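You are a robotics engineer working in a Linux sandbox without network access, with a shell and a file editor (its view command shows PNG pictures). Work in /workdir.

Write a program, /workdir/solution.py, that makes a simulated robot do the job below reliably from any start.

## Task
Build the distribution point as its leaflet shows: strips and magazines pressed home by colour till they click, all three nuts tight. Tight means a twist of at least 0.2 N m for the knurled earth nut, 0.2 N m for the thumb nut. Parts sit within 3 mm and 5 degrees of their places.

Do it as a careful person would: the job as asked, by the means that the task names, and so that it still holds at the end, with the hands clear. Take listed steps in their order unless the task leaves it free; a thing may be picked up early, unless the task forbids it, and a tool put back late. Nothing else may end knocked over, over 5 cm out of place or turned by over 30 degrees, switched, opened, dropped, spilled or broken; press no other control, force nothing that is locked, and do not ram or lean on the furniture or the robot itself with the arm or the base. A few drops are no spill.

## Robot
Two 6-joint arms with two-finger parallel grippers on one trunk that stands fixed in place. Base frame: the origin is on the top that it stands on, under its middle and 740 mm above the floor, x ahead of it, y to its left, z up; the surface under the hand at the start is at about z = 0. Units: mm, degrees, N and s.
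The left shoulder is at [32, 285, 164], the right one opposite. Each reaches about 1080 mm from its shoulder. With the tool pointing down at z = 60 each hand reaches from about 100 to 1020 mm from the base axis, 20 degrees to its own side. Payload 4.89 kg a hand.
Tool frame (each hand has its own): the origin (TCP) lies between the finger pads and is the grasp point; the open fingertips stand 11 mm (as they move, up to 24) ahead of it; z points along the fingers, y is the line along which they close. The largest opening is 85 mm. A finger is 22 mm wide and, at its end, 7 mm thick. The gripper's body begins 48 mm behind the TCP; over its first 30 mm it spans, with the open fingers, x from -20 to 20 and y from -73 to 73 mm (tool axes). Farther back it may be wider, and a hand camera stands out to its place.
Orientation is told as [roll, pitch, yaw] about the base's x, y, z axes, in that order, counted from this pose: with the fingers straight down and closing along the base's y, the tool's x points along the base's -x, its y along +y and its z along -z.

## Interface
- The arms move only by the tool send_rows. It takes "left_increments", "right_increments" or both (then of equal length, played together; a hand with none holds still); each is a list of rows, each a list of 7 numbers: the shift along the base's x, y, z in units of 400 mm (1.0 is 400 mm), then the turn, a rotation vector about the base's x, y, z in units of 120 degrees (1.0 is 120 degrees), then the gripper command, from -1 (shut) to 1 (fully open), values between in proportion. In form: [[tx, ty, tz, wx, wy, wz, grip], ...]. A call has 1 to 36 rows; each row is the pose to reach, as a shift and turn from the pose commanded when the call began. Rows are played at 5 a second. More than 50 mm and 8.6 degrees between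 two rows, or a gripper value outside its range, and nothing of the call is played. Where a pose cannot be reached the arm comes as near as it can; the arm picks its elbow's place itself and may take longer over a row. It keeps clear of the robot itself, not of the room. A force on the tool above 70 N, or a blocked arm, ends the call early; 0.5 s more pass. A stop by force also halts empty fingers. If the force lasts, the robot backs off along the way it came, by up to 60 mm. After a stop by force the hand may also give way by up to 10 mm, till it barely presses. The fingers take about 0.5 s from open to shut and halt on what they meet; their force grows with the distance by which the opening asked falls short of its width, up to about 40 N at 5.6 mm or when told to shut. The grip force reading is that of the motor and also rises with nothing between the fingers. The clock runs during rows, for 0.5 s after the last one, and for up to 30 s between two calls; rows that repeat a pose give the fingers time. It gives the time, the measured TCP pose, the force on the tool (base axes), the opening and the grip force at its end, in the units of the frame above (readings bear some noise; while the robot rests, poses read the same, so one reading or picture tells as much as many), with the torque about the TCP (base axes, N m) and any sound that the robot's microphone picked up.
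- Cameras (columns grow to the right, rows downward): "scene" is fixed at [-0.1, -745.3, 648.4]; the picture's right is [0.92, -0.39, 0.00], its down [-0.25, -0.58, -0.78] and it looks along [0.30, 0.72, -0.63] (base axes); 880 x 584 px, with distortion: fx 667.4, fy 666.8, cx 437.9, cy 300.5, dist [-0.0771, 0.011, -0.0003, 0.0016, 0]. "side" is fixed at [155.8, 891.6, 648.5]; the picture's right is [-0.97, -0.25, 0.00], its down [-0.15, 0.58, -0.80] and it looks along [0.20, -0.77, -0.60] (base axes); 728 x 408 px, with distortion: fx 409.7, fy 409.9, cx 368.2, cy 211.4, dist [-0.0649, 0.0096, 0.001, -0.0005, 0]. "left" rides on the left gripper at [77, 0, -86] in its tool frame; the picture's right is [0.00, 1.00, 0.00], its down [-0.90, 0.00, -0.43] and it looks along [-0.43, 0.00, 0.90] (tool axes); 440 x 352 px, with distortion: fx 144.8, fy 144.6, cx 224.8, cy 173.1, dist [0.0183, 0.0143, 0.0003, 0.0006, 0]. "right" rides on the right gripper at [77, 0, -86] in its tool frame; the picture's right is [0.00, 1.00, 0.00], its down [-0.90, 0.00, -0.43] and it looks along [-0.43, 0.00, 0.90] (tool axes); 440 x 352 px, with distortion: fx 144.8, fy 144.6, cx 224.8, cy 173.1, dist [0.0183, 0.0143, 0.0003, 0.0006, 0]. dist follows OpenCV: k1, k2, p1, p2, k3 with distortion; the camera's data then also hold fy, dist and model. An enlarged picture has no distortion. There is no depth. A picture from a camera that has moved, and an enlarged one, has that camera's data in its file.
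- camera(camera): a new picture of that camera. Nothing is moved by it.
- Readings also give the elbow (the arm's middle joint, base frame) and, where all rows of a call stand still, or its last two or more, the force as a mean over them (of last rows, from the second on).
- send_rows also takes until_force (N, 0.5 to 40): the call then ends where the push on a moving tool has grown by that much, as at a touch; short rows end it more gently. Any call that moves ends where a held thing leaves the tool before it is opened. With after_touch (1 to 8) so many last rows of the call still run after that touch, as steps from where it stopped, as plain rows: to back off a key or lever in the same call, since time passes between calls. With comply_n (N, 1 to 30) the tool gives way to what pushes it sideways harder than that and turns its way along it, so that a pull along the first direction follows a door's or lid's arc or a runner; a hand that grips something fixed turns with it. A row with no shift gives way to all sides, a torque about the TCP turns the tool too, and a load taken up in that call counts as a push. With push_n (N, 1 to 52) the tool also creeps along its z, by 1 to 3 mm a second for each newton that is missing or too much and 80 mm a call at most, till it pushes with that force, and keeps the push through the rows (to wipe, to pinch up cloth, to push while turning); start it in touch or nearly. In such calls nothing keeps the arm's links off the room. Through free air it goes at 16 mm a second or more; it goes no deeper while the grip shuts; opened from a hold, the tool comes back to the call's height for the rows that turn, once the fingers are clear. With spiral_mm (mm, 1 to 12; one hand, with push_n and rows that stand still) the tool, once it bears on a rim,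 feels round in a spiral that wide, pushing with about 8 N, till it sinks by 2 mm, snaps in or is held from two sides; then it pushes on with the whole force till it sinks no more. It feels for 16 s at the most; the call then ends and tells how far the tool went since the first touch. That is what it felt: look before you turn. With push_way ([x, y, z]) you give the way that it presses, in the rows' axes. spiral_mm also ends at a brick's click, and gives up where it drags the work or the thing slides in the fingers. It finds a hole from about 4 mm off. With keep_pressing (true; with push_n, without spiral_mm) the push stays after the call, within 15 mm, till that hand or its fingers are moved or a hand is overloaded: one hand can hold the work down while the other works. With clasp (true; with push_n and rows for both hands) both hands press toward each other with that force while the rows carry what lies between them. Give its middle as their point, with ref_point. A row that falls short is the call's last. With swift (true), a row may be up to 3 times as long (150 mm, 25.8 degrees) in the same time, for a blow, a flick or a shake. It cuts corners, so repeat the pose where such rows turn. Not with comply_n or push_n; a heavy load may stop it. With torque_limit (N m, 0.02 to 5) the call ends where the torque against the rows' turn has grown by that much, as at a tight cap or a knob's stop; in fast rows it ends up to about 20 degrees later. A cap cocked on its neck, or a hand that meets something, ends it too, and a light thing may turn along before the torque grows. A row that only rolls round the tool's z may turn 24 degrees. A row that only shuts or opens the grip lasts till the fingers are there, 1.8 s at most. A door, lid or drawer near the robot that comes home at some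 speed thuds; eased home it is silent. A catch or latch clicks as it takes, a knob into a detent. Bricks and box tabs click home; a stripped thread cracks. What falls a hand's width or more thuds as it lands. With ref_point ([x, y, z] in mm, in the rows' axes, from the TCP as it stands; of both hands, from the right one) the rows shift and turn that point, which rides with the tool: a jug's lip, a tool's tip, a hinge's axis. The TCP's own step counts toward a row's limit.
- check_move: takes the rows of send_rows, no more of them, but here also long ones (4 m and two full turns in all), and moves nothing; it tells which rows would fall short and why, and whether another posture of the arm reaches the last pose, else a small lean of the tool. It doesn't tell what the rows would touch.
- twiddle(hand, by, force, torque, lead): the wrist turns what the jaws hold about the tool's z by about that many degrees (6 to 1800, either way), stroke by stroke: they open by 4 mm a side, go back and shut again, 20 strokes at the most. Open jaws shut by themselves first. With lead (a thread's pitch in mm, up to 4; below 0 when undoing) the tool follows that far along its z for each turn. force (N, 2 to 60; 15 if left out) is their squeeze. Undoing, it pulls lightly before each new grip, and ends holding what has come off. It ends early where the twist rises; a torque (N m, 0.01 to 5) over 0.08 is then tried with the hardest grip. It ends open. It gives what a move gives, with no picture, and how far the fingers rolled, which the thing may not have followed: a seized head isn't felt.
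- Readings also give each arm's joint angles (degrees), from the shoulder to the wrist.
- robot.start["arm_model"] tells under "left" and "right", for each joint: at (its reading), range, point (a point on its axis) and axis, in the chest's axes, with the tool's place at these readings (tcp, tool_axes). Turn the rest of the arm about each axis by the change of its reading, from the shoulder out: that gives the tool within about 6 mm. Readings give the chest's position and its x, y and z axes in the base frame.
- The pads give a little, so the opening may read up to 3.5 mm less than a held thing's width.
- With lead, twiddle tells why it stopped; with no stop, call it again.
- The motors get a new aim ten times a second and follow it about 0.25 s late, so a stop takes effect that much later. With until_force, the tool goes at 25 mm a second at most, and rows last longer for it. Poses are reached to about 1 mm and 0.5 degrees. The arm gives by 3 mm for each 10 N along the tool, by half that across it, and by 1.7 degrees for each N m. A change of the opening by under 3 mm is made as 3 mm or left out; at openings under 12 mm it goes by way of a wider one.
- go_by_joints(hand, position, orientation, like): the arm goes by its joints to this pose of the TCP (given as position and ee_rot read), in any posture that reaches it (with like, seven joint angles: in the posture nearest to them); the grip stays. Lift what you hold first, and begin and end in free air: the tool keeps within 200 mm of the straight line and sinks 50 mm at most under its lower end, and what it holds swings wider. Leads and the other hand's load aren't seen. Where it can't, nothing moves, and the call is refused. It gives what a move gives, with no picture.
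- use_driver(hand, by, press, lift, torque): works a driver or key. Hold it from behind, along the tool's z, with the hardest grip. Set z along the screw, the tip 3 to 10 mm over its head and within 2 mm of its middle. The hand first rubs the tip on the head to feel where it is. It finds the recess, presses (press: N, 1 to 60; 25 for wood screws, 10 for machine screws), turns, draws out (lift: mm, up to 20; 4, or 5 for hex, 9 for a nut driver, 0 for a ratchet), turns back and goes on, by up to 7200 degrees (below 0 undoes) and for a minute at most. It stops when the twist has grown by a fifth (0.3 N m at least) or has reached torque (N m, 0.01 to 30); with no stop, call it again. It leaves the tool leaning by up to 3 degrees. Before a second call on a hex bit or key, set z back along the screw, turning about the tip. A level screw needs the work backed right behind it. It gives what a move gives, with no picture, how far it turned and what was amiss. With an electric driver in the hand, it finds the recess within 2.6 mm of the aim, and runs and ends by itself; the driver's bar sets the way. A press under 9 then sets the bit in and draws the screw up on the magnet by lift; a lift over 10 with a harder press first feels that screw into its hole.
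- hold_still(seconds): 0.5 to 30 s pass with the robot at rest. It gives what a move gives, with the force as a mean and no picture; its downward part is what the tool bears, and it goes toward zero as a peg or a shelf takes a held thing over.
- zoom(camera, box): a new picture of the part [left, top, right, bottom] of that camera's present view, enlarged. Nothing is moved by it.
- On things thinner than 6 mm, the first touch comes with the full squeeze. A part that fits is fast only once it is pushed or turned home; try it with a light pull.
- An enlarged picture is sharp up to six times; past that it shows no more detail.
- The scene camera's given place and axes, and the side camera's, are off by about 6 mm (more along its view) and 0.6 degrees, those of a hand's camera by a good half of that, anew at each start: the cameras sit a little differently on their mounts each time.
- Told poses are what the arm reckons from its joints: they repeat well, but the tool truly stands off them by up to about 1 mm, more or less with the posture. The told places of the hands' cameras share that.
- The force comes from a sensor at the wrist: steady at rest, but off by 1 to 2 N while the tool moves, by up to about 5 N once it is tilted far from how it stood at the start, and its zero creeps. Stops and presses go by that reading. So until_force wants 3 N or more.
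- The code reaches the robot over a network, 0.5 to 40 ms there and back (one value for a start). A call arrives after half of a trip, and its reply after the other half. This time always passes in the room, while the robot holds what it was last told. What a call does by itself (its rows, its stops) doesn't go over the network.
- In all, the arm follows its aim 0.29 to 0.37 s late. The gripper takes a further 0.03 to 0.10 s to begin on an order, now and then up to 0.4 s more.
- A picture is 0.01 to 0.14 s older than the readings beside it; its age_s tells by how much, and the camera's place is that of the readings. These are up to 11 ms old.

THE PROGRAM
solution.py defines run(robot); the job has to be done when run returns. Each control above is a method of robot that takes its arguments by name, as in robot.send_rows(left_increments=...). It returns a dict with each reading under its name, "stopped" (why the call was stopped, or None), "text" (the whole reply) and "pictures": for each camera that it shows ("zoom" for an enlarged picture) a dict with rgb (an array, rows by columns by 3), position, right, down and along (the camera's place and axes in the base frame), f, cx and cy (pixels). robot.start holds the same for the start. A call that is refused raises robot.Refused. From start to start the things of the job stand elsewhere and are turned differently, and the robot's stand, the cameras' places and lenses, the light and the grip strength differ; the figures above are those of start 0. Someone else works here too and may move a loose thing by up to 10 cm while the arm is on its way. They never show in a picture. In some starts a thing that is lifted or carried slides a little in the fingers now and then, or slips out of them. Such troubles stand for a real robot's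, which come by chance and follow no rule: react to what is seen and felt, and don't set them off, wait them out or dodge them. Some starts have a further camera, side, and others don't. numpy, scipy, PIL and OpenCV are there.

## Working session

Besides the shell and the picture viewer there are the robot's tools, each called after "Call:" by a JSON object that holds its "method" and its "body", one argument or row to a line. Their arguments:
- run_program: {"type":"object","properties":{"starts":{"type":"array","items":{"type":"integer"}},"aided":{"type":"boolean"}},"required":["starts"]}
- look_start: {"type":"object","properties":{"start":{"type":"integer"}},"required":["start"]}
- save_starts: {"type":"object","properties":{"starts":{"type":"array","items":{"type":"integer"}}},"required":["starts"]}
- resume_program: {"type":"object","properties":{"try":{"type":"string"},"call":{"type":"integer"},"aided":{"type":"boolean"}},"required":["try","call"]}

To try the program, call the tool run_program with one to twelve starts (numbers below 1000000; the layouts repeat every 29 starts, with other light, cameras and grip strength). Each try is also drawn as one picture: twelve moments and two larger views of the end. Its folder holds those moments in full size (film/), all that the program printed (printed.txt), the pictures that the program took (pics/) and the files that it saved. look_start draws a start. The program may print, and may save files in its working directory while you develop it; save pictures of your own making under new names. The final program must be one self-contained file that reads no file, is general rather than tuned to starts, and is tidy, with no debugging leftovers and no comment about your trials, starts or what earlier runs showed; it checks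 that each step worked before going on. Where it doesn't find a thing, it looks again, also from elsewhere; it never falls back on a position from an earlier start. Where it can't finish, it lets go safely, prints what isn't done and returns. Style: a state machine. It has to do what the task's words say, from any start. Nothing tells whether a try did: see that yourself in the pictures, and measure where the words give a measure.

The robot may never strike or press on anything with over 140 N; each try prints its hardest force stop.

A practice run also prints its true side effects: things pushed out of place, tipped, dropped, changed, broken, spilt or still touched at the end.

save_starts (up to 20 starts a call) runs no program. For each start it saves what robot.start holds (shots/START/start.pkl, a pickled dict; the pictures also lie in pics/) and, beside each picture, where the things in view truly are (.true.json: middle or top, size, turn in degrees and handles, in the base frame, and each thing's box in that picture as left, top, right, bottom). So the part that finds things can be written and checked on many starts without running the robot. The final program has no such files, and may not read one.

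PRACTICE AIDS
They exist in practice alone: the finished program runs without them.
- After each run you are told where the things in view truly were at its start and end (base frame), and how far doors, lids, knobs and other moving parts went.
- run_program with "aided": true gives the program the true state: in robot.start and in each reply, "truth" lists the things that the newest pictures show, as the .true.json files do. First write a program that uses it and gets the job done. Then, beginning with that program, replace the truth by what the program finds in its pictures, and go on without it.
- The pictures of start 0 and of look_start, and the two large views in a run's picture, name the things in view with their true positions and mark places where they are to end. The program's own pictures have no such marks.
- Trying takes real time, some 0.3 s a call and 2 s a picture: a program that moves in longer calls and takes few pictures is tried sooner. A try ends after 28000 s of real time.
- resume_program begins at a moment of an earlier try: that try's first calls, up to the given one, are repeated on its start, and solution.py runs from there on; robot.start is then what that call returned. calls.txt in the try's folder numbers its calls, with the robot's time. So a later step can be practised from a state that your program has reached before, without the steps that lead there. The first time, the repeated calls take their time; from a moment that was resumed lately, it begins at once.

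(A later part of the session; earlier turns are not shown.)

```bash
cd /workdir/dev; python3 sl.py 029_start36 296 310 all | cut -c1-250;  python3 sl.py 029_start36 690 735 all | cut -c1-330 | head -60
```

```text
#296 L check_move {left: 2r [-1.3,-0.7,-102.4,-0.2,0.1,-0.1,-1]} -> every row is in reach
STATE line_up orange strip left t=496 call=296 way=(100,47) HOLD=[8.4 -0.2 26.1 -179.7 -0.1 -0.3]
#297 L {left: 4r [-1.3,-0.7,-38.2,-0.2,0.1,-0.1,-1]} -> t499.2; p[355.7,57.5,109.1]; r[0.4,-0.1,-90.6]; F[-0.1,0.4,-0.6]; M[-0.06,-0.01,0.03]; w20.0; ff32.9;
#298 L {left: 4r [0,0,-38.2,-0,0,0,-1]} -> t500.6; p[356.1,57.3,70.9]; r[0.4,-0.1,-90.6]; F[0.2,0.5,-0.3]; M[-0.05,0.03,0.03]; w20.0; ff32.1;
see 299_114 hold orange strip* q=0.79 like=0.00/0.0 d=[0.1 0 -0.1 0 0.1 0] at=[355.9 65.0 44.2] yaw=89.3 up=[0 0 1] px=2.0 cpu=0.1
see 300_115 seat case q=0.76 like=0.00/0.0 d=[-0.3 0 -0.2 0.3 0 0] at=[329.8 65.9 -0.3] yaw=-90.7 up=[0 0 1] px=1.6 cpu=0.2
#301 L {left: 2r [-0.3,0.5,0.5,0.2,0,-0.1,-1]} -> t502.4; p[355.9,58.3,71.9]; r[0.4,-0.1,-90.6]; F[0.2,0.6,-0.6]; M[-0.07,0.03,0.01]; w20.0; ff32.5;
STATE press orange strip left t=502 call=301 way=(100,47) HOLD=[8.5 -0.2 26.1 -179.7 -0.1 -0.2]
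#302 L {left: 11r [0,0,-29.1,0,0,0,-1],until_force: 6.0} -> t504.7; p[355.7,57.6,51.6]; r[0.4,-0.1,-90.7]; F[-0.4,0.5,0.9]; M[-0.1,0.04,-0.01]; w20.0; ff32.9;  STOP 9 (left hand): FORCE;
sink 6.0 -> height 3.73 side [0.1 0.6]
#303 L {left: 8r [0,0,-18.9,0,0,0,-1],until_force: 32} -> t506.5; p[355.5,57.8,50.2]; r[0.4,-0.1,-90.7]; F[-0.6,1.2,1.1]; M[-0.1,0.03,-0.03]; w20.0; ff33.0;  heard: snap; STOP 7 (left hand): FORCE;
sink 32 -> height 2.33 side [-0.1 0.8] SNAP
TROUBLE in press: it did not go home,and is 2.3 mm over its seat
STATE recover orange strip left t=506 call=303 way=(100,47) HOLD=[8.5 -0.2 26.1 -179.7 -0.1 -0.2]
#304 R hold_still {seconds: 0.5} -> t507.6; p[407,-498.7,441.5]; r[0.1,-0.1,-34.9]; mF[-0.36,0.66,-0.45]; M[-0.08,-0.06,-0.02]; w50.0; ff0.0;
#305 L {left: 15r [0,0,40,0,0,0,-1],until_force: 12.0} -> t511.2; p[355.8,57.7,85.3]; r[1.2,0.1,-90.6]; F[0.2,0.6,-11.9]; M[-0.23,-0.47,0.01]; w20.4; ff32.6;
STATE carry orange strip left t=511 call=305 way=(100,47) HOLD=[8.5 -0.2 26.1 -179.7 -0.1 -0.2]
#306 L check_move {left: 26r [-0.2,16.5,60.6,-1.8,-0,180,-1]} -> every row is in reach
#307 L {left: 24r [-0.2,15.5,56.9,-1.9,0.1,169.2,-1]} -> t516.9; p[355.9,73,147.4]; r[-0.8,0.2,78.8]; F[0,0.3,-0.8]; M[-0.04,0,0.01]; w20.4; ff32.6;  heard: pop
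#308 L {left: 3r [-0.3,1.2,-1.5,0.2,0.8,10.6,-1]} -> t518.1; p[355.5,74.8,145.7]; r[0.1,0.2,89.2]; F[0.1,0.2,-0.9]; M[-0.01,0.03,0.02]; w20.4; ff32.9;
see 309_116 lying case q=0.40 like=0.45/0.7 d=[-4.3 0.5 0.1 0 0 -1.5] at=[330.2 70.2 0.1] yaw=-92.2 up=[0 0 1] px=0.8 cpu=0.9
TROUBLE in carry: the case is not where it was
STATE recover orange strip left t=518 call=309 way=(100,47) HOLD=[8.5 -0.2 26.1 -179.7 -0.1 -0.2]
#310 R hold_still {seconds: 0.5} -> t520.1; p[407,-498.7,441.5]; r[0.1,-0.1,-34.9]; mF[-0.32,0.6,-0.34]; M[-0.07,-0.02,-0.02]; w50.0; ff0.1;
STATE find orange strip left t=520 call=310 way=(100,47) HOLD=[8.5 -0.2 26.1 -179.7 -0.1 -0.2]
#690 R twiddle {hand: right,by: 1080,force: 15,torque: 0.3,lead: 1.0} -> t2691.2; p[260.2,86.2,110.4]; r[0.2,-0.1,-90.1]; mF[-0.4,-0.26,0.02]; M[0.1,-0.03,-0.03]; w38.5; ff0.0;  fingers rolled: 1080.0; strokes: 7
#691 R {right: 24r [-0.2,-1.6,-0,-0.3,0,163.3,-0.1]} -> t2696.7; p[259.5,84.7,110]; r[0.1,-0.2,73.3]; F[-0.1,-0.2,0.1]; M[0.04,0,-0.03]; w38.5; ff0.1;
#692 R {right: 4r [-0,-0.2,0,0,-0,17.4,-0.1]} -> t2698.1; p[259.5,84.8,110]; r[0.1,-0.2,90.7]; F[-0.2,-0.1,-0.1]; M[0.03,-0.02,-0.03]; w38.5; ff0.0;
#693 R twiddle {hand: right,by: 1080,force: 15,torque: 0.3,lead: 1.0} -> t2762.7; p[260.1,85.8,110]; r[0,-0.5,-89.2]; mF[-0.31,-0.13,0.16]; M[0.03,-0.01,-0.03]; w38.5; ff0.0;  fingers rolled: 1080.0; strokes: 7
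#694 R {right: 24r [-0.1,-1.3,-0,0,0.6,169,-0.1]} -> t2768.1; p[259.9,84.5,109.3]; r[-0.3,0.1,79.7]; F[-0.1,-0.4,0.4]; M[0.08,0,-0.04]; w38.5; ff0.0;
#695 R {right: 3r [-0,-0.1,0,0,-0,10.8,-0.1]} -> t2769.4; p[259.9,84.4,109.1]; r[-0.3,0.2,90.4]; F[-0.2,-0.2,0.1]; M[0.04,-0.02,-0.03]; w38.5; ff0.1;
#696 R twiddle {hand: right,by: 1080,force: 15,torque: 0.3,lead: 1.0} -> t2833.4; p[260,87.5,109.9]; r[0.1,0.4,-89.7]; mF[-0.5,-0.06,0.32]; M[0.05,-0.05,-0.03]; w38.5; ff0.1;  fingers rolled: 1080.0; strokes: 7
#697 R {right: 25r [-0,-2.9,-0,-0.3,-0.8,169.9,-0.1]} -> t2839.1; p[260,84.7,109.3]; r[0.1,0,80.4]; F[0,0.2,0.5]; M[-0.01,0.01,-0.02]; w38.5; ff0.0;
#698 R {right: 3r [-0,-0.2,0,-0,-0,10.4,-0.1]} -> t2840.4; p[260,84.7,109.1]; r[0.1,0,90.8]; F[-0.2,0,0.3]; M[0.01,-0.02,-0.04]; w38.5; ff0.0;
#699 R twiddle {hand: right,by: 1080,force: 15,torque: 0.3,lead: 1.0} -> t2904.2; p[259.9,86.4,109.8]; r[-0.1,0,-89.6]; mF[-0.34,-0.31,0.36]; M[0.06,-0.06,-0.04]; w38.5; ff0.0;  fingers rolled: 1080.0; strokes: 7
#700 R {right: 25r [0.1,-1.9,-0,0.1,-0.2,169.8,-0.1]} -> t2909.9; p[260.4,84.6,109.2]; r[0.2,-0.1,80.3]; F[0.1,0.3,0.5]; M[-0.01,0.02,-0.03]; w38.5; ff0.0;
#701 R {right: 3r [0,-0.1,0,-0,-0,10.4,-0.1]} -> t2911.1; p[260.3,84.6,109.2]; r[0.2,-0.1,90.6]; F[-0.5,-0.1,0.2]; M[0.03,-0.06,-0.03]; w38.5; ff0.1;
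#702 R twiddle {hand: right,by: 1080,force: 15,torque: 0.3,lead: 1.0} -> t2975.4; p[260.3,85.7,110]; r[-0.6,0,-88.9]; mF[-0.37,-0.12,0.37]; M[0.02,-0.02,-0.03]; w38.5; ff0.0;  fingers rolled: 1080.0; strokes: 7
#703 R {right: 24r [-0.3,-1.2,-0,0.9,-0.3,168.7,-0.1]} -> t2980.8; p[260,84,109.4]; r[0,0.1,79.7]; F[-0.5,-0.5,0.6]; M[0.1,-0.05,-0.03]; w38.5; ff0.0;
#704 R {right: 3r [-0,-0.1,0,0,-0.1,10.8,-0.1]} -> t2982.1; p[260,84,109.3]; r[0,0.1,90.5]; F[-0.3,0,0.5]; M[0.02,-0.04,-0.03]; w38.5; ff0.2;
#705 R twiddle {hand: right,by: 1080,force: 15,torque: 0.3,lead: 1.0} -> t3046.1; p[259.9,86.8,110]; r[-0.3,-0.3,-89.8]; mF[0.4,-0.23,0.41]; M[0.03,0.07,-0.03]; w38.5; ff0.1;  fingers rolled: 1080.0; strokes: 7
#706 R {right: 25r [0.1,-2.2,-0,0.5,0.2,170,-0.1]} -> t3051.7; p[260.5,84.5,109.9]; r[0.1,0.3,80.2]; F[-0.1,0.3,0]; M[-0.02,-0.01,-0.02]; w38.5; ff0.0;
#707 R {right: 3r [0,-0.1,0,0,-0,10.4,-0.1]} -> t3053.0; p[260.5,84.5,109.8]; r[0.2,0.3,90.5]; F[0.3,-0.1,0]; M[0.04,0.06,-0.03]; w38.5; ff0.1;
#708 R twiddle {hand: right,by: 1080,force: 15,torque: 0.3,lead: 1.0} -> t3116.6; p[261,85.6,110.3]; r[-0.8,-0.3,-89.5]; mF[-0.36,0.24,0.12]; M[-0.01,0.01,-0.03]; w38.5; ff0.0;  fingers rolled: 1080.0; strokes: 7
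#709 R {right: 25r [-1,-1.1,-0,1.2,0.2,169.7,-0.1]} -> t3122.3; p[260.5,84.9,110]; r[0.3,0.3,80.1]; F[-0.1,0.3,0]; M[-0.02,0,-0.03]; w38.5; ff0.0;
#710 R {right: 3r [-0.1,-0.1,0,0,-0.1,10.4,-0.1]} -> t3123.5; p[259.7,84.8,109.8]; r[0.1,0.2,90.6]; F[0,0,0.1]; M[0.02,0,-0.03]; w38.5; ff0.0;
#711 R twiddle {hand: right,by: 1080,force: 15,torque: 0.3,lead: 1.0} -> t3187.2; p[261.6,85.4,110.1]; r[0,0.4,-89.5]; mF[-0.43,0.41,0.14]; M[0.01,0.01,-0.03]; w38.5; ff0.0;  fingers rolled: 1080.0; strokes: 7
#712 R {right: 25r [-1.5,-0.9,-0,-0.1,-0.8,169.7,-0.1]} -> t3192.8; p[260.2,84.6,109.8]; r[-0.1,-0.7,80]; F[-0.1,0.1,0]; M[0.02,0,-0.04]; w38.5; ff0.0;
#713 R {right: 3r [-0.1,-0.1,0,-0,-0,10.4,-0.1]} -> t3194.1; p[260.4,84.8,109.7]; r[-0.2,-0.4,90.2]; F[-0.1,-0.1,0.2]; M[0.04,-0.01,-0.02]; w38.5; ff0.0;
#714 R twiddle {hand: right,by: 1080,force: 15,torque: 0.3,lead: 1.0} -> t3257.8; p[260.4,85.3,110.2]; r[0.1,0.4,-89.8]; mF[-0.16,-0.15,0.25]; M[0.07,-0.01,-0.03]; w38.5; ff0.0;  fingers rolled: 1080.0; strokes: 7
#715 R {right: 25r [-0.4,-0.8,-0,-0.3,-0.8,170,-0.1]} -> t3263.4; p[259.9,85.3,110]; r[-0.2,-0.6,80.4]; F[0.1,0.3,0.2]; M[-0.02,0.02,-0.03]; w38.5; ff0.1;
#716 R {right: 3r [-0,-0.1,0,-0,-0,10.4,-0.1]} -> t3264.7; p[259.9,85.3,110]; r[-0.1,-0.5,90.6]; F[0.1,0.4,0.5]; M[-0.03,0.02,-0.03]; w38.5; ff0.1;
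#717 R twiddle {hand: right,by: 1080,force: 15,torque: 0.3,lead: 1.0} -> t3328.4; p[259.5,86.2,110.3]; r[0.8,0.6,-89.5]; mF[-0.08,0.47,0.18]; M[-0.06,0.01,-0.04]; w38.5; ff0.0;  fingers rolled: 1080.0; strokes: 7
#718 R {right: 25r [0.4,-1.7,-0,-1.4,-1,169.7,-0.1]} -> t3334.1; p[259.4,84.8,109.4]; r[-0.1,-0.6,80.5]; F[0,0.2,0.4]; M[0,0.01,-0.03]; w38.5; ff0.0;
#719 R {right: 3r [0,-0.1,0,-0,0,10.4,-0.1]} -> t3335.3; p[259.6,84.4,110]; r[-0.1,-0.6,90.6]; F[-0.2,0.4,0.3]; M[-0.03,-0.02,-0.04]; w38.5; ff0.1;
#720 R twiddle {hand: right,by: 1080,force: 15,torque: 0.3,lead: 1.0} -> t3398.8; p[260.9,86.4,110.9]; r[-0.2,0,-90.2]; mF[-0.2,0.33,0.24]; M[-0.04,0,-0.03]; w38.5; ff0.1;  fingers rolled: 1080.0; strokes: 7
#721 R {right: 24r [-0.9,-1.8,-0,0.3,-0.2,163.4,-0.1]} -> t3404.2; p[260.3,84.4,110.3]; r[-0.1,0.1,73.2]; F[-0.2,0.4,0.3]; M[-0.03,0,-0.03]; w38.5; ff0.1;
#722 R {right: 4r [-0.1,-0.2,0,0,-0.1,17.4,-0.1]} -> t3405.7; p[260.2,84.4,110.1]; r[-0.1,0.1,90.5]; F[-0.2,0.5,0.6]; M[-0.06,-0.03,-0.03]; w38.5; ff0.1;
#723 R twiddle {hand: right,by: 1080,force: 15,torque: 0.3,lead: 1.0} -> t3469.4; p[260.8,86.5,110.3]; r[-0.4,-0.3,-89.8]; mF[-0.47,0.38,0.13]; M[-0.06,-0.04,-0.03]; w38.5; ff0.0;  fingers rolled: 1080.0; strokes: 7
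#724 R {right: 25r [-0.8,-2,-0,0.6,0.2,170,-0.1]} -> t3475.0; p[260.5,85,109.7]; r[0.1,0.3,80.2]; F[-0.1,0.2,0.3]; M[0,0.01,-0.02]; w38.5; ff0.1;
#725 R {right: 3r [-0,-0.1,0,0,-0,10.4,-0.1]} -> t3476.3; p[260.5,85,109.6]; r[0.2,0.3,90.5]; F[-0.2,0.2,0.1]; M[0,-0.01,-0.03]; w38.5; ff0.0;
#726 R twiddle {hand: right,by: 1080,force: 15,torque: 0.3,lead: 1.0} -> t3539.9; p[260.8,86.7,110]; r[0,-0.6,-89.4]; mF[-0.31,0.23,0.2]; M[-0.02,-0.01,-0.03]; w38.5; ff0.1;  fingers rolled: 1080.0; strokes: 7
#727 R {right: 25r [-0.8,-2.1,-0,0,0.8,169.6,-0.1]} -> t3545.6; p[260.2,85.2,109.1]; r[0.2,0.1,80.3]; F[-0.3,0,0]; M[0.02,-0.04,-0.02]; w38.5; ff0.1;
#728 R {right: 3r [-0,-0.1,0,0,-0,10.4,-0.1]} -> t3546.8; p[260.2,85.2,108.9]; r[0.2,0.1,90.4]; F[-0.4,0.4,-0.1]; M[-0.03,-0.04,-0.03]; w38.5; ff0.0;
#729 R twiddle {hand: right,by: 1080,force: 15,torque: 0.3,lead: 1.0} -> t3610.5; p[261.1,85.5,110]; r[-0.1,-0.4,-90]; mF[-0.34,0.38,-0.14]; M[-0.05,-0.01,-0.03]; w38.5; ff0.2;  fingers rolled: 1080.0; strokes: 7
#730 R {right: 24r [-1,-1,-0,0.2,0.4,163.2,-0.1]} -> t3615.9; p[260.4,84.6,109.4]; r[0.3,-0.2,73.4]; F[-0.1,0.6,0]; M[-0.07,0.01,-0.04]; w38.5; ff0.1;
#731 R {right: 4r [-0.1,-0.1,0,0,-0,17.4,-0.1]} -> t3617.4; p[260.4,84.7,109.3]; r[0.3,-0.2,90.6]; F[-0.4,0.4,0]; M[-0.03,-0.03,-0.03]; w38.5; ff0.0;
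#732 R twiddle {hand: right,by: 1080,force: 15,torque: 0.3,lead: 1.0} -> t3681.4; p[260.4,85.2,110]; r[0.6,0.2,-89.6]; mF[-0.28,0.42,-0.19]; M[-0.04,-0.01,-0.02]; w38.5; ff0.0;  fingers rolled: 1080.0; strokes: 7
#733 R {right: 25r [-0.4,-0.7,-0,-1,-0.4,169.8,-0.1]} -> t3687.0; p[259.8,84.5,109.5]; r[0,-0.3,80.2]; F[0.1,0.4,-0.2]; M[-0.05,0.05,-0.03]; w38.5; ff0.0;
#734 R {right: 3r [-0,-0,0,-0,0,10.4,-0.1]} -> t3688.3; p[259.5,84.3,110]; r[0,-0.3,90.5]; F[-0.4,0.4,-0.2]; M[-0.04,-0.03,-0.04]; w38.5; ff0.0;
#735 R twiddle {hand: right,by: 1080,force: 15,torque: 0.3,lead: 1.0} -> t3751.9; p[260.3,85.2,110.3]; r[0.4,-0.1,-89.7]; mF[-0.13,0.29,-0.05]; M[-0.05,0.01,-0.03]; w38.5; ff0.0;  fingers rolled: 1080.0; strokes: 7
```

```bash
cd /workdir/dev; wc -l *.py | tail -40; cat g_job.py
```

```text
    12 p5.py
    56 q1.py
    14 q10.py
    13 q2.py
    15 q3.py
    15 q4.py
    12 q5.py
    12 q6.py
    10 q7.py
    13 q8.py
    10 q9.py
    11 sl.py
    10 t1.py
    17 t10.py
    12 t11.py
    21 t12.py
    14 t13.py
    18 t14.py
    16 t15.py
    10 t2.py
    22 t3.py
     9 t4.py
     4 t5.py
    17 t6.py
     7 t7.py
     9 t8.py
    20 t9.py
    19 x1.py
    25 x2.py
    12 x3.py
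    15 x4.py
    22 x5.py
    36 x6.py
    22 x7.py
    28 x8.py
    55 x_common.py
   125 x_dev.py
    31 x_probe.py
     3 x_run.py
  6197 total


# --------------------------------------------------------------------------------------------------- job

TORQUE = 0.3                    # N m, for every nut
PITCH = 1.0                     # of the threads
TOUCH = 6.0                     # a force that tells of a touch
HOME = 2.0                      # how far over its seat a part may read when it is home
PATIENCE = 150                  # states that one part may take before the job is given up


class Job:
    """The state machine: each state is a method that does one step, checks it, and returns the next state."""

    def __init__(self, robot):
        self.robot, self.room = robot, Room(robot)
        self.eyes, self.case = Eyes(robot, self.room), self.room.case
        self.arm, self.part = self.room.arms[0], self.room.parts[0]
        self.way, self.yaw = None, 0.0          # how the part is gripped, and which way round it goes in
        self.setbacks = collections.Counter()   # with the present part: in all, with its hold, by arm, by way, by the case
        self.states = 0                         # that it has taken
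        self.bumped = False                     # the last setback was an unforeseen touch

    def run(self):
        state = self.begin
        while state:
            self.states += 1
            try:
                state = state() if self.states < PATIENCE else self.give_up()
            except (Trouble, self.robot.Refused) as trouble:
                print(f"{self.part.name}: {trouble}")
                self.note_setback()
                state, self.bumped = self.recover, isinstance(trouble, Bump)

    def note_setback(self):
        self.setbacks.update(["all", "hold"])
        if self.way:
            self.setbacks.update([self.arm, self.way[:2], (self.arm, "yaw", self.yaw)])

    # what to do next

    def begin(self):
        """Raises both hands over everything."""
        for arm in self.room.arms:
            arm.slide(shift(z=max(0.0, 420 - arm.at[2, 3])) @ arm.at, FULL_OPENING, step=45)
        return self.choose

    def choose(self):
        """Goes on with the first part that is not done, from where it is."""
        part = next((part for part in self.room.parts if not part.done), None)
        if part is None:
            return self.finish
        if part is not self.part:
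            self.part, self.way, self.setbacks, self.states = part, None, collections.Counter(), 0
            self.room.barred.clear()
        if self.case.pose is None:
            return self.find
        if part.seated:
            return self.check
        if self.arm.part:
            return self.carry if part.can_go_in(self.arm.hold) else self.hand_over if part.kind.snaps else self.put_down
        if part.pose is None:
            return self.find
        return self.approach if self.setbacks["case"] > 2 or self.room.is_roomy(part) else self.shift_case

    def find(self):
        """Looks where the missing thing was last, then over the whole table, then closer and from other sides."""
        missing = self.case if self.case.pose is None else self.part
        rounds = [[((245, y), 480, 0) for y in (-100, -350, 150, 400, -600, -850)]]
        rounds += [[((x, y), 330, yaw)] for y in (-100, -350, 150, -600, 400, -850) for x, yaw in ((120, 90), (420, -90))]
        if missing.last_place is not None:
            self.room.doubt_round(missing.last_place)
            yaws = 135 * (self.setbacks["all"] - 1 + np.arange(3))
            rounds[:0] = [[(missing.last_place, height, yaw)] for height, yaw in zip((300, 240, 240), yaws)]
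        for stations in rounds:
            for spot, height, yaw in stations:
                arm = self.room.sought() and self.visit(spot, height, yaw)
                if arm:
                    self.eyes.scan(arm, missing)
            if missing.pose is not None:
                return self.choose
        print(f"the {missing.name} was not found")
        return self.give_up

    def visit(self, spot, height, yaw):
        """Takes a camera over the spot; gives its arm, or None if neither gets there."""
        for arm, tool in self.room.vantages(spot, height, yaw)[:3]:
            with contextlib.suppress(Trouble):
                self.room.make_way(arm, [tool])
                self.room.travel(arm, tool, None if arm.part else FULL_OPENING)
                if not arm.calibrated:
                    self.eyes.calibrate(arm)
                return arm
        return None

    # picking up

    def grip_pose(self):
        return self.part.pose @ self.way.grip

    def approach(self):
        """Takes a hand over the part and measures it from there."""
        part = self.part
        self.way = self.room.best_pick(part, part.pose, self.arm, self.setbacks)
        if self.way is None:
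            return self.drag
        arm = self.arm = self.way.arm
        tool = self.grip_pose()
        hover = tool @ shift(z=-HOVER)
        self.room.make_way(arm, [tool, hover])
        self.ready_camera(arm)
        self.room.travel(arm, hover, self.way.opening)
        self.eyes.measure_lying(arm, part, 12, faces=True)
        if np.greater(gap(tool, self.grip_pose()), (7, 10)).any():
            return self.approach
        self.room.require(arm, [self.grip_pose()])
        return self.grip

    def drag(self):
        """Draws a part that the fingers cannot get round into the open."""
        drag = self.room.best_drag(self.part, self.setbacks["all"])
        if drag is None:
            self.part.lose(self.part.pose)
            raise Trouble("no way to grip or shift it was found")
        self.draw(self.part, *drag)
        return self.choose

    def shift_case(self):
        """Draws the case a little aside, where it stands so near the robot that no hand has room at the seat."""
        drag = self.room.best_shift()
        self.setbacks["case"] += 1 if drag else 3
        if drag:
            self.draw(self.case, *drag)
        return self.choose

    def draw(self, thing, arm, tool, way):
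        """Draws the thing that way with the shut fingertips, if it lies where it was thought to."""
        self.arm, planned = arm, thing.pose
        self.room.make_way(arm, [tool, pose(at=way) @ tool, shift(z=HOVER) @ tool])
        self.ready_camera(arm)
        self.room.travel(arm, shift(z=HOVER) @ tool, 0)
        self.eyes.measure_lying(arm, thing, 12, faces=thing is self.part)
        if np.greater(gap(planned, thing.pose), (3, 6)).any():
            return
        arm.engaged = True
        arm.slide(shift(z=HOVER / 2) @ tool)
        if not arm.feel((0, 0, -HOVER / 2 - 12), TOUCH):
            raise Trouble("the fingertips did not touch it")
        start = arm.at
        if thing is self.case:
            arm.slide(shift(z=3) @ start)
            arm.feel(way, 4 * TOUCH)
        else:
            arm.send(arm.line(pose(at=way) @ start, 6), push_n=TOUCH)
        thing.pose = shift(*0.9 * (arm.at - start)[:2, 3]) @ thing.pose
        thing.last_place = apply(thing.pose, thing.middle)[:2]
        self.withdraw(arm, 0)
        self.note_setback()
        self.eyes.measure_lying(arm, thing, 12, faces=thing is self.part)

    def ready_camera(self, arm):
        """Calibrates the arm's camera if the survey did not."""
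        for park in PARKS:
            if not arm.calibrated:
                self.room.travel(arm, arm.tool_pose(park), FULL_OPENING)
                self.eyes.calibrate(arm)

    def grip(self):
        """Feels down round the part, looks once more, shuts the fingers and lifts it."""
        arm, part = self.arm, self.part
        arm.engaged = True
        arm.slide(self.grip_pose() @ shift(z=-HOVER * 0.6))
        self.reach_in(arm, self.grip_pose())
        self.eyes.measure_lying(arm, part, 4.5)
        arm.send([self.grip_pose()] * 2, until_force=TOUCH)
        flat = self.room.lies_flat(part)
        self.take(arm, part.pose)
        if part.is_over(self.case.pose, arm.at @ arm.hold):
            self.yaw = heading(inv(self.case.pose) @ arm.at @ arm.hold)
            return self.press
        if flat:
            arm.slide(shift(z=lift_of(part)) @ arm.at)
        elif arm.feel((0, 0, HOVER + 10), 3 * TOUCH):
            raise Trouble("it is caught under something")
        arm.engaged = False
        self.eyes.measure_hold(arm)
        return self.choose

    def reach_in(self, arm, tool):
        if arm.feel(tool[:3, 3] - arm.at[:3, 3], TOUCH):
            raise Bump("the open fingers met something")
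        if gap(arm.at, tool)[0] > 3:
            raise Trouble("the hand did not get to it")

    def take(self, arm, at):
        """Shuts the fingers on the part, which has that pose."""
        hold = self.part.squared(inv(arm.at) @ at)
        arm.set_fingers(0)
        if abs(arm.opening - self.part.width(hold)) > 4:
            raise Trouble(f"the fingers shut to {arm.opening} mm, which is not its width")
        arm.part, arm.hold = self.part, hold
        self.part.pose, self.setbacks["hold"] = None, 0
        self.eyes.learn_hold(arm)

    def hand_over(self):
        """Passes a long part that is not held by its top to the other hand, which takes it a quarter turn nearer to that."""
        giver, part = self.arm, self.part
        taker, meetings = self.room.other(giver), self.room.meetings(giver)
        if not meetings:
            self.note_setback()
            return self.put_down
        _, given, grip = meetings[self.setbacks["all"] % len(meetings)]
        self.room.make_way(giver, [given])
        self.ready_camera(taker)
        self.room.travel(giver, given)
        self.eyes.measure_hold(giver)
        self.room.travel(taker, giver.at @ giver.hold @ grip @ shift(z=-HOVER), part.width(inv(grip)) + 20)
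        taker.engaged = True
        taker.slide(self.eyes.measure_offered(taker) @ grip @ shift(z=-HOVER * 0.6))
        self.reach_in(taker, self.eyes.measure_offered(taker) @ grip)
        self.take(taker, self.eyes.measure_offered(taker))
        self.arm, giver.part = taker, None
        giver.engaged, taker.engaged = True, False
        self.withdraw(giver, 18)
        self.eyes.measure_hold(taker)
        return self.choose

    def put_down(self):
        """Takes the part over a free spot of the table, as nearly upright as its hold allows, to be gripped anew."""
        arm = self.arm
        tool = self.room.best_spot(arm, self.setbacks["all"]) @ inv(arm.hold)
        hover = shift(z=lift_of(self.part)) @ tool
        self.room.make_way(arm, [tool, hover])
        self.room.travel(arm, hover)
        self.room.require(arm, [tool])
        return self.let_go

    def let_go(self):
        """Lowers the part till it touches, and opens the fingers."""
        arm, part = self.arm, self.part
        arm.engaged = True
        arm.feel((0, 0, -apply(arm.at @ arm.hold, part.hull[:, :3])[:, 2].min() - 12), TOUCH)
        arm.part, part.pose = None, self.room.settled(part, arm.at @ arm.hold)
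        self.withdraw(arm, 10)
        return self.choose

    def withdraw(self, arm, extra):
        """Opens the fingers by so much more and draws the empty hand back."""
        if extra:
            arm.set_fingers(arm.opening + extra)
        arm.feel(-arm.at[:3, 2] * HOVER * 0.5, 2 * TOUCH)
        arm.slide(arm.at @ shift(z=-HOVER * 0.5))
        arm.engaged = False

    # fitting

    def seat_pose(self):
        """The tool's pose with the held part at its seat."""
        return self.case.pose @ self.part.seat @ turn(Z, self.yaw) @ inv(self.arm.hold)

    def height(self):
        """How far over its seat the held part is."""
        return self.arm.at[2, 3] - self.seat_pose()[2, 3]

    def carry(self):
        """Takes the part high over its seat, and measures the case and the hold from there."""
        arm, part = self.arm, self.part
        options = self.room.seat_options(arm, part, arm.hold)
        if not options or self.setbacks["hold"] > 2:
            self.note_setback()
            return self.put_down
        self.yaw = max((merit - 4 * self.setbacks[arm, "yaw", yaw], yaw) for merit, yaw in options)[1]
        tool = self.seat_pose()
        hover = self.room.hover_over(arm, tool, part, arm.hold)[0]
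        self.room.make_way(arm, [tool, hover])
        self.room.travel(arm, hover)
        self.eyes.measure_lying(arm, self.case, 9)
        self.eyes.measure_hold(arm)
        if np.greater(gap(tool, self.seat_pose()), (7, 5)).any():
            return self.carry
        self.room.require(arm, [step[0] for step in fitting_poses(part, shift(z=-3) @ self.seat_pose(), arm.hold)])
        return self.line_up

    def line_up(self):
        """Lowers the part till it hangs just over the case, and lines it up there by sight."""
        arm, over = self.arm, shift(z=self.part.kind.entry + GAUGE)
        if np.linalg.norm((arm.at - self.seat_pose())[:2, 3]) > 20:
            self.room.travel(arm, over @ self.seat_pose())
        arm.engaged = True
        arm.slide(shift(z=max(0.0, self.height() - over[2, 3]) / 2) @ over @ self.seat_pose())
        arm.slide(over @ self.seat_pose())
        for _ in range(4):
            self.eyes.measure_hold(arm)
            self.eyes.measure_seat(arm)
            distance, angle = gap(arm.at, over @ self.seat_pose())
            arm.slide(over @ self.seat_pose())
            if distance < 1.0 and angle < 0.7:
                return self.press
        raise Trouble("it could not be lined up")

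    def press(self):
        """Feels the part down into its seat, and presses it home."""
        arm, kind = self.arm, self.part.kind
        sounds = self.sink(TOUCH)
        if self.height() > kind.inside:
            sounds += self.sink(2 * TOUCH)
        if self.height() > kind.inside:
            sounds += arm.send([arm.at] * 2, push_n=10, spiral_mm=3, push_way=[0, 0, -1])["text"]
        if self.height() > kind.inside:
            raise Trouble(f"it stays {self.height():.1f} mm over its seat")
        if kind is NUT:
            return self.tighten
        sounds += self.sink(kind.push)
        if kind.snaps and "snap" not in sounds:
            sounds += self.sink(kind.push + 6)
        if kind.snaps:
            home = self.height() < HOME and ("snap" in sounds or arm.feel((0, 0, 5), TOUCH, 1))
        else:
            home = abs(self.height()) < 2 * HOME
        if not home:
            raise Trouble(f"it did not go home, and is {self.height():.1f} mm over its seat")
        return self.release

    def sink(self, force):
        """Lowers the part till it meets the force; gives the reply's text, which tells of sounds."""
        self.arm.feel((0, 0, -self.height() - 4 - 0.35 * force), force)
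        return self.arm.reply["text"]

    def tighten(self):
        """Runs the nut down its thread till the twist reaches the torque."""
        arm, part = self.arm, self.part
        held_at, hold = arm.at @ arm.hold, inv(part.grip(Z))
        self.yaw = heading(inv(self.case.pose) @ arm.at @ hold)
        start = pose(self.case.pose[:3, :3], held_at[:3, 3]) @ turn(Z, self.yaw) @ inv(hold)
        if np.greater(gap(arm.at, start), (1.5, 2.0)).any():
            arm.set_fingers(arm.opening + 12)
            arm.swing(start)
        arm.part, arm.hold, part.seated = None, hold, True
        stopped = arm.twiddle(by=1080, force=15, torque=TORQUE, lead=PITCH)["stopped"]
        while not stopped and self.height() > -5:
            arm.swing(shift(z=arm.at[2, 3] - start[2, 3]) @ start)
            stopped = arm.twiddle(by=1080, force=15, torque=TORQUE, lead=PITCH)["stopped"]
        part.tight = "torque asked" in (stopped or "")
        if not part.tight:
            raise Trouble(f"it did not get tight: {stopped or 'it turns on and on'}")
        self.withdraw(arm, 0)
        return self.check

    def release(self):
        arm, part = self.arm, self.part
        arm.part, part.seated = None, True
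        self.withdraw(arm, 3.4 if part.kind is MAGAZINE else 8)
        return self.check

    def check(self):
        """Looks whether the part sits at its seat now that the hand has let go."""
        arm, part = self.arm, self.part
        if np.linalg.norm((arm.at - self.case.pose @ part.seat)[:3, 3]) > 220:
            arm = self.visit((self.case.pose @ part.seat)[:2, 3], 200, 0) or arm
        self.eyes.measure_lying(arm, self.case, 9)
        seat, at = self.case.pose @ part.seat, self.eyes.measure_seated(arm, part)
        if at is None:
            part.seated = False
            part.lose(seat)
            raise Trouble("it is not at its seat")
        distance, angle = gap(seat, at)
        if distance > 2.8 or angle > 4 or part.kind is NUT and not part.tight:
            part.seated, part.pose = False, at
            raise Trouble(f"it sits {distance:.1f} mm and {angle:.1f} degrees off its seat")
        part.done = True
        self.case.take_in(part)
        print(f"{part.name}: done")
        return self.choose

    # ending

    def recover(self):
        """Finds out what the hands hold, and takes them back into free air."""
        reply = self.robot.hold_still(seconds=0.5)
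        for arm in self.room.arms:
            arm.read(reply)
            arm.at = arm.measured
            if arm.part and arm.opening < arm.part.width(arm.hold) - 6:
                arm.part.lose(arm.at @ arm.hold)
                arm.part = None
        for arm in self.room.arms:
            if arm.engaged and not arm.part:
                self.withdraw(arm, 8 if arm.grip == -1 else 0)
            elif arm.engaged and arm.feel((0, 0, 40), 2 * TOUCH):
                return self.release
            arm.engaged = False
        return self.look_round if self.bumped and self.case.pose is not None else self.choose

    def look_round(self):
        """Looks from above at the place of an unforeseen touch, where someone may have put the case or a part."""
        place = self.arm.at[:2, 3]
        self.room.doubt_round(place)
        arm = self.visit(place, 330, 135 * self.setbacks["all"])
        if arm:
            self.eyes.scan(arm, self.part)
            if math.dist(place, self.case.pose[:2, 3]) < STRAY + 50:
                self.eyes.measure_lying(arm, self.case, 9)
        return self.choose

    def give_up(self):
        """Sets down what is held, and tells what is not done."""
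        print("not done:", ", ".join(part.name for part in self.room.parts if not part.done))
        self.states = 0
        for step in (self.recover, self.put_down, self.let_go):
            with contextlib.suppress(Trouble, self.robot.Refused):
                if step == self.recover or self.arm.part:
                    step()
        return self.finish

    def finish(self):
        """Takes the hands clear."""
        for arm in self.room.arms:
            with contextlib.suppress(Trouble, self.robot.Refused):
                if arm.at[2, 3] < 250:
                    self.room.travel(arm, arm.tool_pose(PARKS[0]))


def run(robot):
    Job(robot).run()
```

```bash
cd /workdir/dev; cat d_arm.py; cat build.py
```

```text
# -------------------------------------------------------------------------------------------------- arms

TOOL_DOWN = pose(np.diag([-1.0, 1.0, -1.0]))
CAMERA = shift(77, 0, -86) @ turn(Y, -25.5) @ turn(Z, 90)       # a hand camera in its tool's frame, as it is told
FULL_OPENING = 85.3
MAX_ROWS = 36


class Trouble(Exception):
    """A step did not work out; the state machine decides what to do about it."""


class Bump(Trouble):
    """A hand or an arm met something that was not known to be there."""


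def fingertip(opening):
    """How far the fingertips stand ahead of the TCP at this opening."""
    return math.sqrt(57.5 ** 2 - (opening / 2 - 5.7) ** 2) - 33.0


@functools.lru_cache
def hand_balls(opening):
    """Balls (x, y, z, radius) in the tool frame that cover the hand; the fingers are given as points."""
    tip, half = fingertip(opening), opening / 2
    finger = [(x, half + y, tip - z, 0) for x in (-11, 0, 11) for y in (0, 7) for z in (0, 9, 18, 28)]
    finger += [(x, half + 13.5, tip - z, 0) for x in (-7, 7) for z in (11, 20, 30)]
    finger += [(0, half + 7, tip - 42, 13), (0, half + 22, tip - 50, 11), (0, half / 2 + 42, tip / 2 - 58, 11),
               (0, 59, -80, 13), (9, half * 0.7 + 8, tip - 62, 11), (-9, half * 0.7 + 8, tip - 62, 11), (0, 22, -80, 21)]
    body = [(0, 0, -68, 20), (0, 0, -115, 41), (0, 0, -145, 41), (84, 0, -104, 24), (55, 0, -118, 12),
            (-44, 0, -104, 20), (-44, 0, -122, 20)]
    return np.array(finger + [(x, -y, z, r) for x, y, z, r in finger] + body, float)


@functools.lru_cache
def hand_solid(opening):
    """What the hand hides from its own camera, in the tool frame."""
    tip, half = fingertip(opening), opening / 2
    return Solid(mirrored([(-11, 11, half, half + 7, tip - 38, tip, "~"), (-8, 8, half + 6, half + 14, tip - 38, tip - 8, "~"),
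                           (-19, 19, half - 2, half + 36, -90, tip - 40, "~"), (-15, 15, half, half + 16, -90, tip - 35, "~")],
                          y=True) + [(-20, 20, -73, 73, -90, -57, "~")])


def chain(start, end, radius, count):
    return np.c_[np.linspace(start, end, count), np.full(count, radius)]


def moved(balls, by):
    return np.c_[apply(by, balls[:, :3]), balls[:, 3]]


def ball_gap(a, b):
    return (np.linalg.norm(a[:, None, :3] - b[:, :3], axis=2) - a[:, 3:] - b[:, 3]).min()


TRUNK = np.vstack([chain((0, 0, 10), (0, 0, 40), 42, 3), chain((-75, 0, 80), (0, 0, 80), 22, 5),
                   chain((-7, 0, 100), (-180, 0, 800), 20, 24)])


class Arm:
    """One arm: its kinematics, its readings and its moves.

    A stance is (azimuth, reach, height, pitch, bend, roll): the wrist's centre in cylinder coordinates about
    the arm's column, and the three wrist angles. The right arm is treated as the left one's mirror image.
    """

    def __init__(self, robot, side):
        self.robot, self.side = robot, side
        self.mirror = np.array([1.0, 1.0 if side == "left" else -1.0, 1.0])
        model = robot.start["arm_model"][side]
        column, shoulder, _, elbow, wrist1, wrist2, wrist3 = np.array(model["point"]) * self.mirror
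        across = np.array(model["axis"][1]) * self.mirror * self.mirror[1]
        self.column = column + np.array(robot.start["chest position"]) * self.mirror
        self.upper = np.linalg.norm(np.cross(elbow - shoulder, across))
        self.fore = np.linalg.norm(wrist1 - elbow)
        self.sideways = abs((wrist2 - column) @ across)
        self.knuckle = abs((wrist3 - wrist2) @ model["axis"][5] if side == "left" else
                           (wrist3 - wrist2) * self.mirror @ model["axis"][5])
        self.tool = np.linalg.norm(np.array(model["tcp"]) * self.mirror - wrist3) + self.knuckle
        self.lens = robot.start["pictures"][side]
        self.read(robot.start)
        self.at = self.measured                 # where the tool stands when nothing pushes it
        self.grip = 1.0
        self.mount, self.calibrated = np.eye(4), False      # how the camera truly sits against what is told of it
        self.part, self.hold = None, None       # what the fingers hold, and its pose in the tool frame
        self.looks = None                       # its solid with the edges that it showed when it was gripped
        self.engaged = False                    # the hand is among things, and has to back out before it travels

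    # kinematics

    def stance(self, tool):
        x_axis, z_axis, at = (tool[:3, k] * self.mirror for k in (0, 2, 3))
        centre = at - self.tool * z_axis - self.column
        reach = math.sqrt(max(centre[0] ** 2 + centre[1] ** 2 - self.sideways ** 2, 0.0))
        azimuth = math.atan2(centre[1], centre[0]) + math.atan2(self.sideways, reach)
        out = np.array([math.cos(azimuth), math.sin(azimuth), 0.0])
        across = np.array([-out[1], out[0], 0.0])
        knuckle = unit(np.cross(z_axis, across))
        angles = (math.atan2(knuckle @ out, knuckle[2]), math.acos(np.clip(-z_axis @ across, -1, 1)),
                  math.atan2(x_axis @ np.cross(z_axis, knuckle), -x_axis @ knuckle))
        pitch, bend, roll = np.degrees(angles)
        return np.array([wrap(math.degrees(azimuth)), reach, centre[2], wrap(pitch - 90) + 90, bend, roll])

    def _frame(self, stance):
        azimuth, pitch, bend, roll = np.radians(stance[[0, 3, 4, 5]])
        out = np.array([math.cos(azimuth), math.sin(azimuth), 0.0])
        across = np.array([-out[1], out[0], 0.0])
        knuckle = out * math.sin(pitch) + Z * math.cos(pitch)
        down = out * math.cos(pitch) - Z * math.sin(pitch)
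        z_axis = down * math.sin(bend) - across * math.cos(bend)
        x_axis = (down * math.cos(bend) + across * math.sin(bend)) * -math.sin(roll) - knuckle * math.cos(roll)
        centre = self.column + stance[1] * out - self.sideways * across + stance[2] * Z
        return out, across, knuckle, x_axis, z_axis, centre

    def tool_pose(self, stance):
        x_axis, z_axis, centre = (v * self.mirror for v in self._frame(stance)[3:])
        return pose(np.c_[x_axis, np.cross(z_axis, x_axis), z_axis], centre + self.tool * z_axis)

    def _shoulder_and_elbow(self, stance):
        pitch = math.radians(stance[3])
        out, up = stance[1] - self.knuckle * math.sin(pitch), stance[2] - self.knuckle * math.cos(pitch)
        cosine = (out ** 2 + up ** 2 - self.upper ** 2 - self.fore ** 2) / (2 * self.upper * self.fore)
        elbow = math.acos(np.clip(cosine, -1, 1))
        lead = math.atan2(self.fore * math.sin(elbow), self.upper + self.fore * math.cos(elbow))
        return math.degrees(math.atan2(out, up) - lead), math.degrees(elbow)

    def slack(self, stance):
        """Degrees to the nearest limit of the joints' useful ranges (below 0 beyond it)."""
        shoulder, elbow = self._shoulder_and_elbow(stance)
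        wrist = 90 + shoulder + elbow - stance[3]
        return min(160 - abs(stance[0]), shoulder + 78, 105 - shoulder, elbow - 16, 158 - elbow, wrist + 55, 262 - wrist,
                   stance[4] - 22, 158 - stance[4], 169 - abs(stance[5]), stance[1] - 60)

    def links(self, stance):
        """Balls that cover the column with the shoulder and upper arm, the forearm, and the wrist."""
        out, across, knuckle, _, z_axis, centre = self._frame(stance)
        lean = math.radians(self._shoulder_and_elbow(stance)[0])
        shoulder = self.column - 138 * across
        elbow = shoulder + self.upper * (out * math.sin(lean) + Z * math.cos(lean))
        wrist2 = centre - self.knuckle * knuckle
        wrist1 = wrist2 + 127 * across
        inner = [chain(self.column - 140 * Z, self.column - 100 * Z, 78, 2), chain(self.column - 40 * Z, self.column + 10 * Z, 62, 2),
                 chain(self.column, shoulder - 10 * across, 61, 4),
                 chain(shoulder, elbow, 52, 9), chain(elbow - 10 * across, elbow + 135 * across, 60, 4)]
        fore = [chain(elbow + 131 * across, wrist1, 42, 9)]
        wrist = [chain(wrist1 + 15 * across, wrist2, 43, 4), chain(wrist2 - 18 * knuckle, centre, 43, 4),
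                 chain(centre - 18 * z_axis, centre + 75 * z_axis, 43, 3)]
        return [np.vstack(balls) * (*self.mirror, 1) for balls in (inner, fore, wrist)]

    def body(self, tool, opening, part=None, hold=None):
        """Balls that cover the whole arm and its hand, and the part in it if a hold is given."""
        load = [moved(part.hull, tool @ hold)] if part and hold is not None else []
        return np.vstack([*self.links(self.stance(tool)), moved(hand_balls(round(opening)), tool), *load])

    # readings and moves

    def read(self, reply):
        turned = Rotation.from_euler("xyz", reply[self.side + "_ee_rot"], degrees=True).as_matrix()
        self.measured = pose(turned, reply[self.side + "_position"]) @ TOOL_DOWN
        self.opening = reply[self.side + "_width"]
        self.force = np.array(reply.get(self.side + "_mean force", reply[self.side + "_force"]))
        self.moment = np.array(reply[self.side + "_moment"])
        self.reply = reply
        return reply

    def rows(self, path):
        """The path as rows; their rotation vectors run on steadily past half a turn."""
        rows, last = [], np.zeros(3)
        for tool in path:
            turned = rotvec_of(tool @ inv(self.at))
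            last = min(turned, turned - 360 * unit(turned), key=lambda option: np.linalg.norm(option - last))
            rows.append([*map(float, (tool[:3, 3] - self.at[:3, 3]) / 400), *map(float, last / 120), self.grip])
        return rows

    def send(self, path, opening=None, **options):
        """Plays one row for each pose of the path; an opening of 0 shuts the fingers with their whole force."""
        if opening is not None:
            self.grip = float(np.clip(2 * opening / FULL_OPENING - 1, -1, 1))
        reply = self.read(self.robot.send_rows(**{self.side + "_increments": self.rows(path)}, **options))
        distance, angle = gap(path[-1], self.measured)
        arrived = not reply["stopped"] and "push_n" not in options and distance < 2.0 and angle < 1.0
        self.at = path[-1] if arrived else self.measured
        return reply

    def line(self, goal, step=25.0):
        """Poses on the straight way to the goal, starting and ending gently."""
        twist = np.r_[goal[:3, 3] - self.at[:3, 3], rotvec_of(goal @ inv(self.at))]
        count = math.ceil(max(np.linalg.norm(twist[:3]) / step, np.linalg.norm(twist[3:]) / 6, 1e-6))
        shares = (np.arange(count + 1) + 0.5).clip(max=count) / count if count > 1 else [1.0]
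        return [pose(from_twist(twist * s)[:3, :3] @ self.at[:3, :3], self.at[:3, 3] + twist[:3] * s) for s in shares]

    def follow(self, path, opening=None):
        """Goes along the path through free air and comes to rest at its end."""
        path = list(path) + [path[-1]]
        while path:
            turns = 120 * np.array(self.rows(path[:MAX_ROWS]))[:, 3:6]
            playable = (np.linalg.norm(np.diff(turns, axis=0), axis=1) < 8.4) & (np.linalg.norm(turns[1:], axis=1) < 170)
            count = 1 + int(np.cumprod(playable).sum())
            reply = self.send(path[:count], opening)
            distance, angle = gap(path[count - 1], self.measured)
            if "left the tool" in (reply["stopped"] or ""):
                raise Trouble("it slipped out of the fingers")
            if reply["stopped"] or distance > 6 or angle > 3:
                raise Bump(f"the {self.side} arm did not get through: {reply['stopped'] or 'it fell short'}")
            path = path[count:]

    def slide(self, goal, opening=None, step=25.0):
        self.follow(self.line(goal, step), opening)

    def set_fingers(self, opening):
        self.send([self.at], opening)

    def sweep(self, stances, step=42.0):
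        """Poses along the stances, spaced as one row may go."""
        stances = np.array(stances)
        fine = np.vstack([np.linspace(a, b, 12, endpoint=False) for a, b in zip(stances, stances[1:])] + [stances[-1]])
        poses = [self.tool_pose(s) for s in fine]
        steps = [gap(a, b) for a, b in zip(poses, poses[1:])]
        length = np.r_[0, np.cumsum([max(distance / step, angle / 7.2, 1e-6) for distance, angle in steps])]
        count = math.ceil(length[-1])
        marks = (np.arange(count + 1) + 0.5).clip(max=count) * length[-1] / count
        return np.array([np.interp(marks, length, column) for column in fine.T]).T

    def swing(self, goal):
        """Goes a short way to the goal with each joint turning one way only."""
        self.follow([self.tool_pose(stance) for stance in self.sweep([self.stance(self.at), self.stance(goal)])])

    def refusal(self, path):
        """The first pose of the path that the robot finds out of reach or too near itself, or None."""
        path = [path[i] for i in np.linspace(0, len(path) - 1, min(len(path), 30)).round().astype(int)]
        reply = self.robot.check_move(**{self.side + "_increments": self.rows(path)})
        short = re.search(r"would fall short: row (\d+)", reply["text"])
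        return path[int(short[1]) - 1] if short else None

    def feel(self, way, force, step=3.0):
        """Shifts the tool by that way until it meets the force; tells whether it did."""
        count = min(MAX_ROWS - 1, math.ceil(np.linalg.norm(way) / step))
        path = [pose(at=np.multiply(way, k / count)) @ self.at for k in range(1, count + 1)]
        stopped = self.send(path + path[-1:], until_force=force)["stopped"]
        if stopped and "force" not in stopped:
            raise Trouble(f"the {self.side} arm was stopped: {stopped}")
        return bool(stopped)

    def twiddle(self, **options):
        reply = self.read(self.robot.twiddle(hand=self.side, **options))
        self.at, self.grip = self.measured, 2 * self.opening / FULL_OPENING - 1
        return reply
import sys,glob,os
os.chdir('/workdir/dev')
files=sorted(glob.glob('[a-h]_*.py'))
src=''.join(open(f).read() for f in files)
open('lib.py','w').write(src)
if len(sys.argv)>1:
    extra=''.join(open(f).read() for f in sys.argv[1:] if f!='final')
    open('../solution.py','w').write(src+extra)
```

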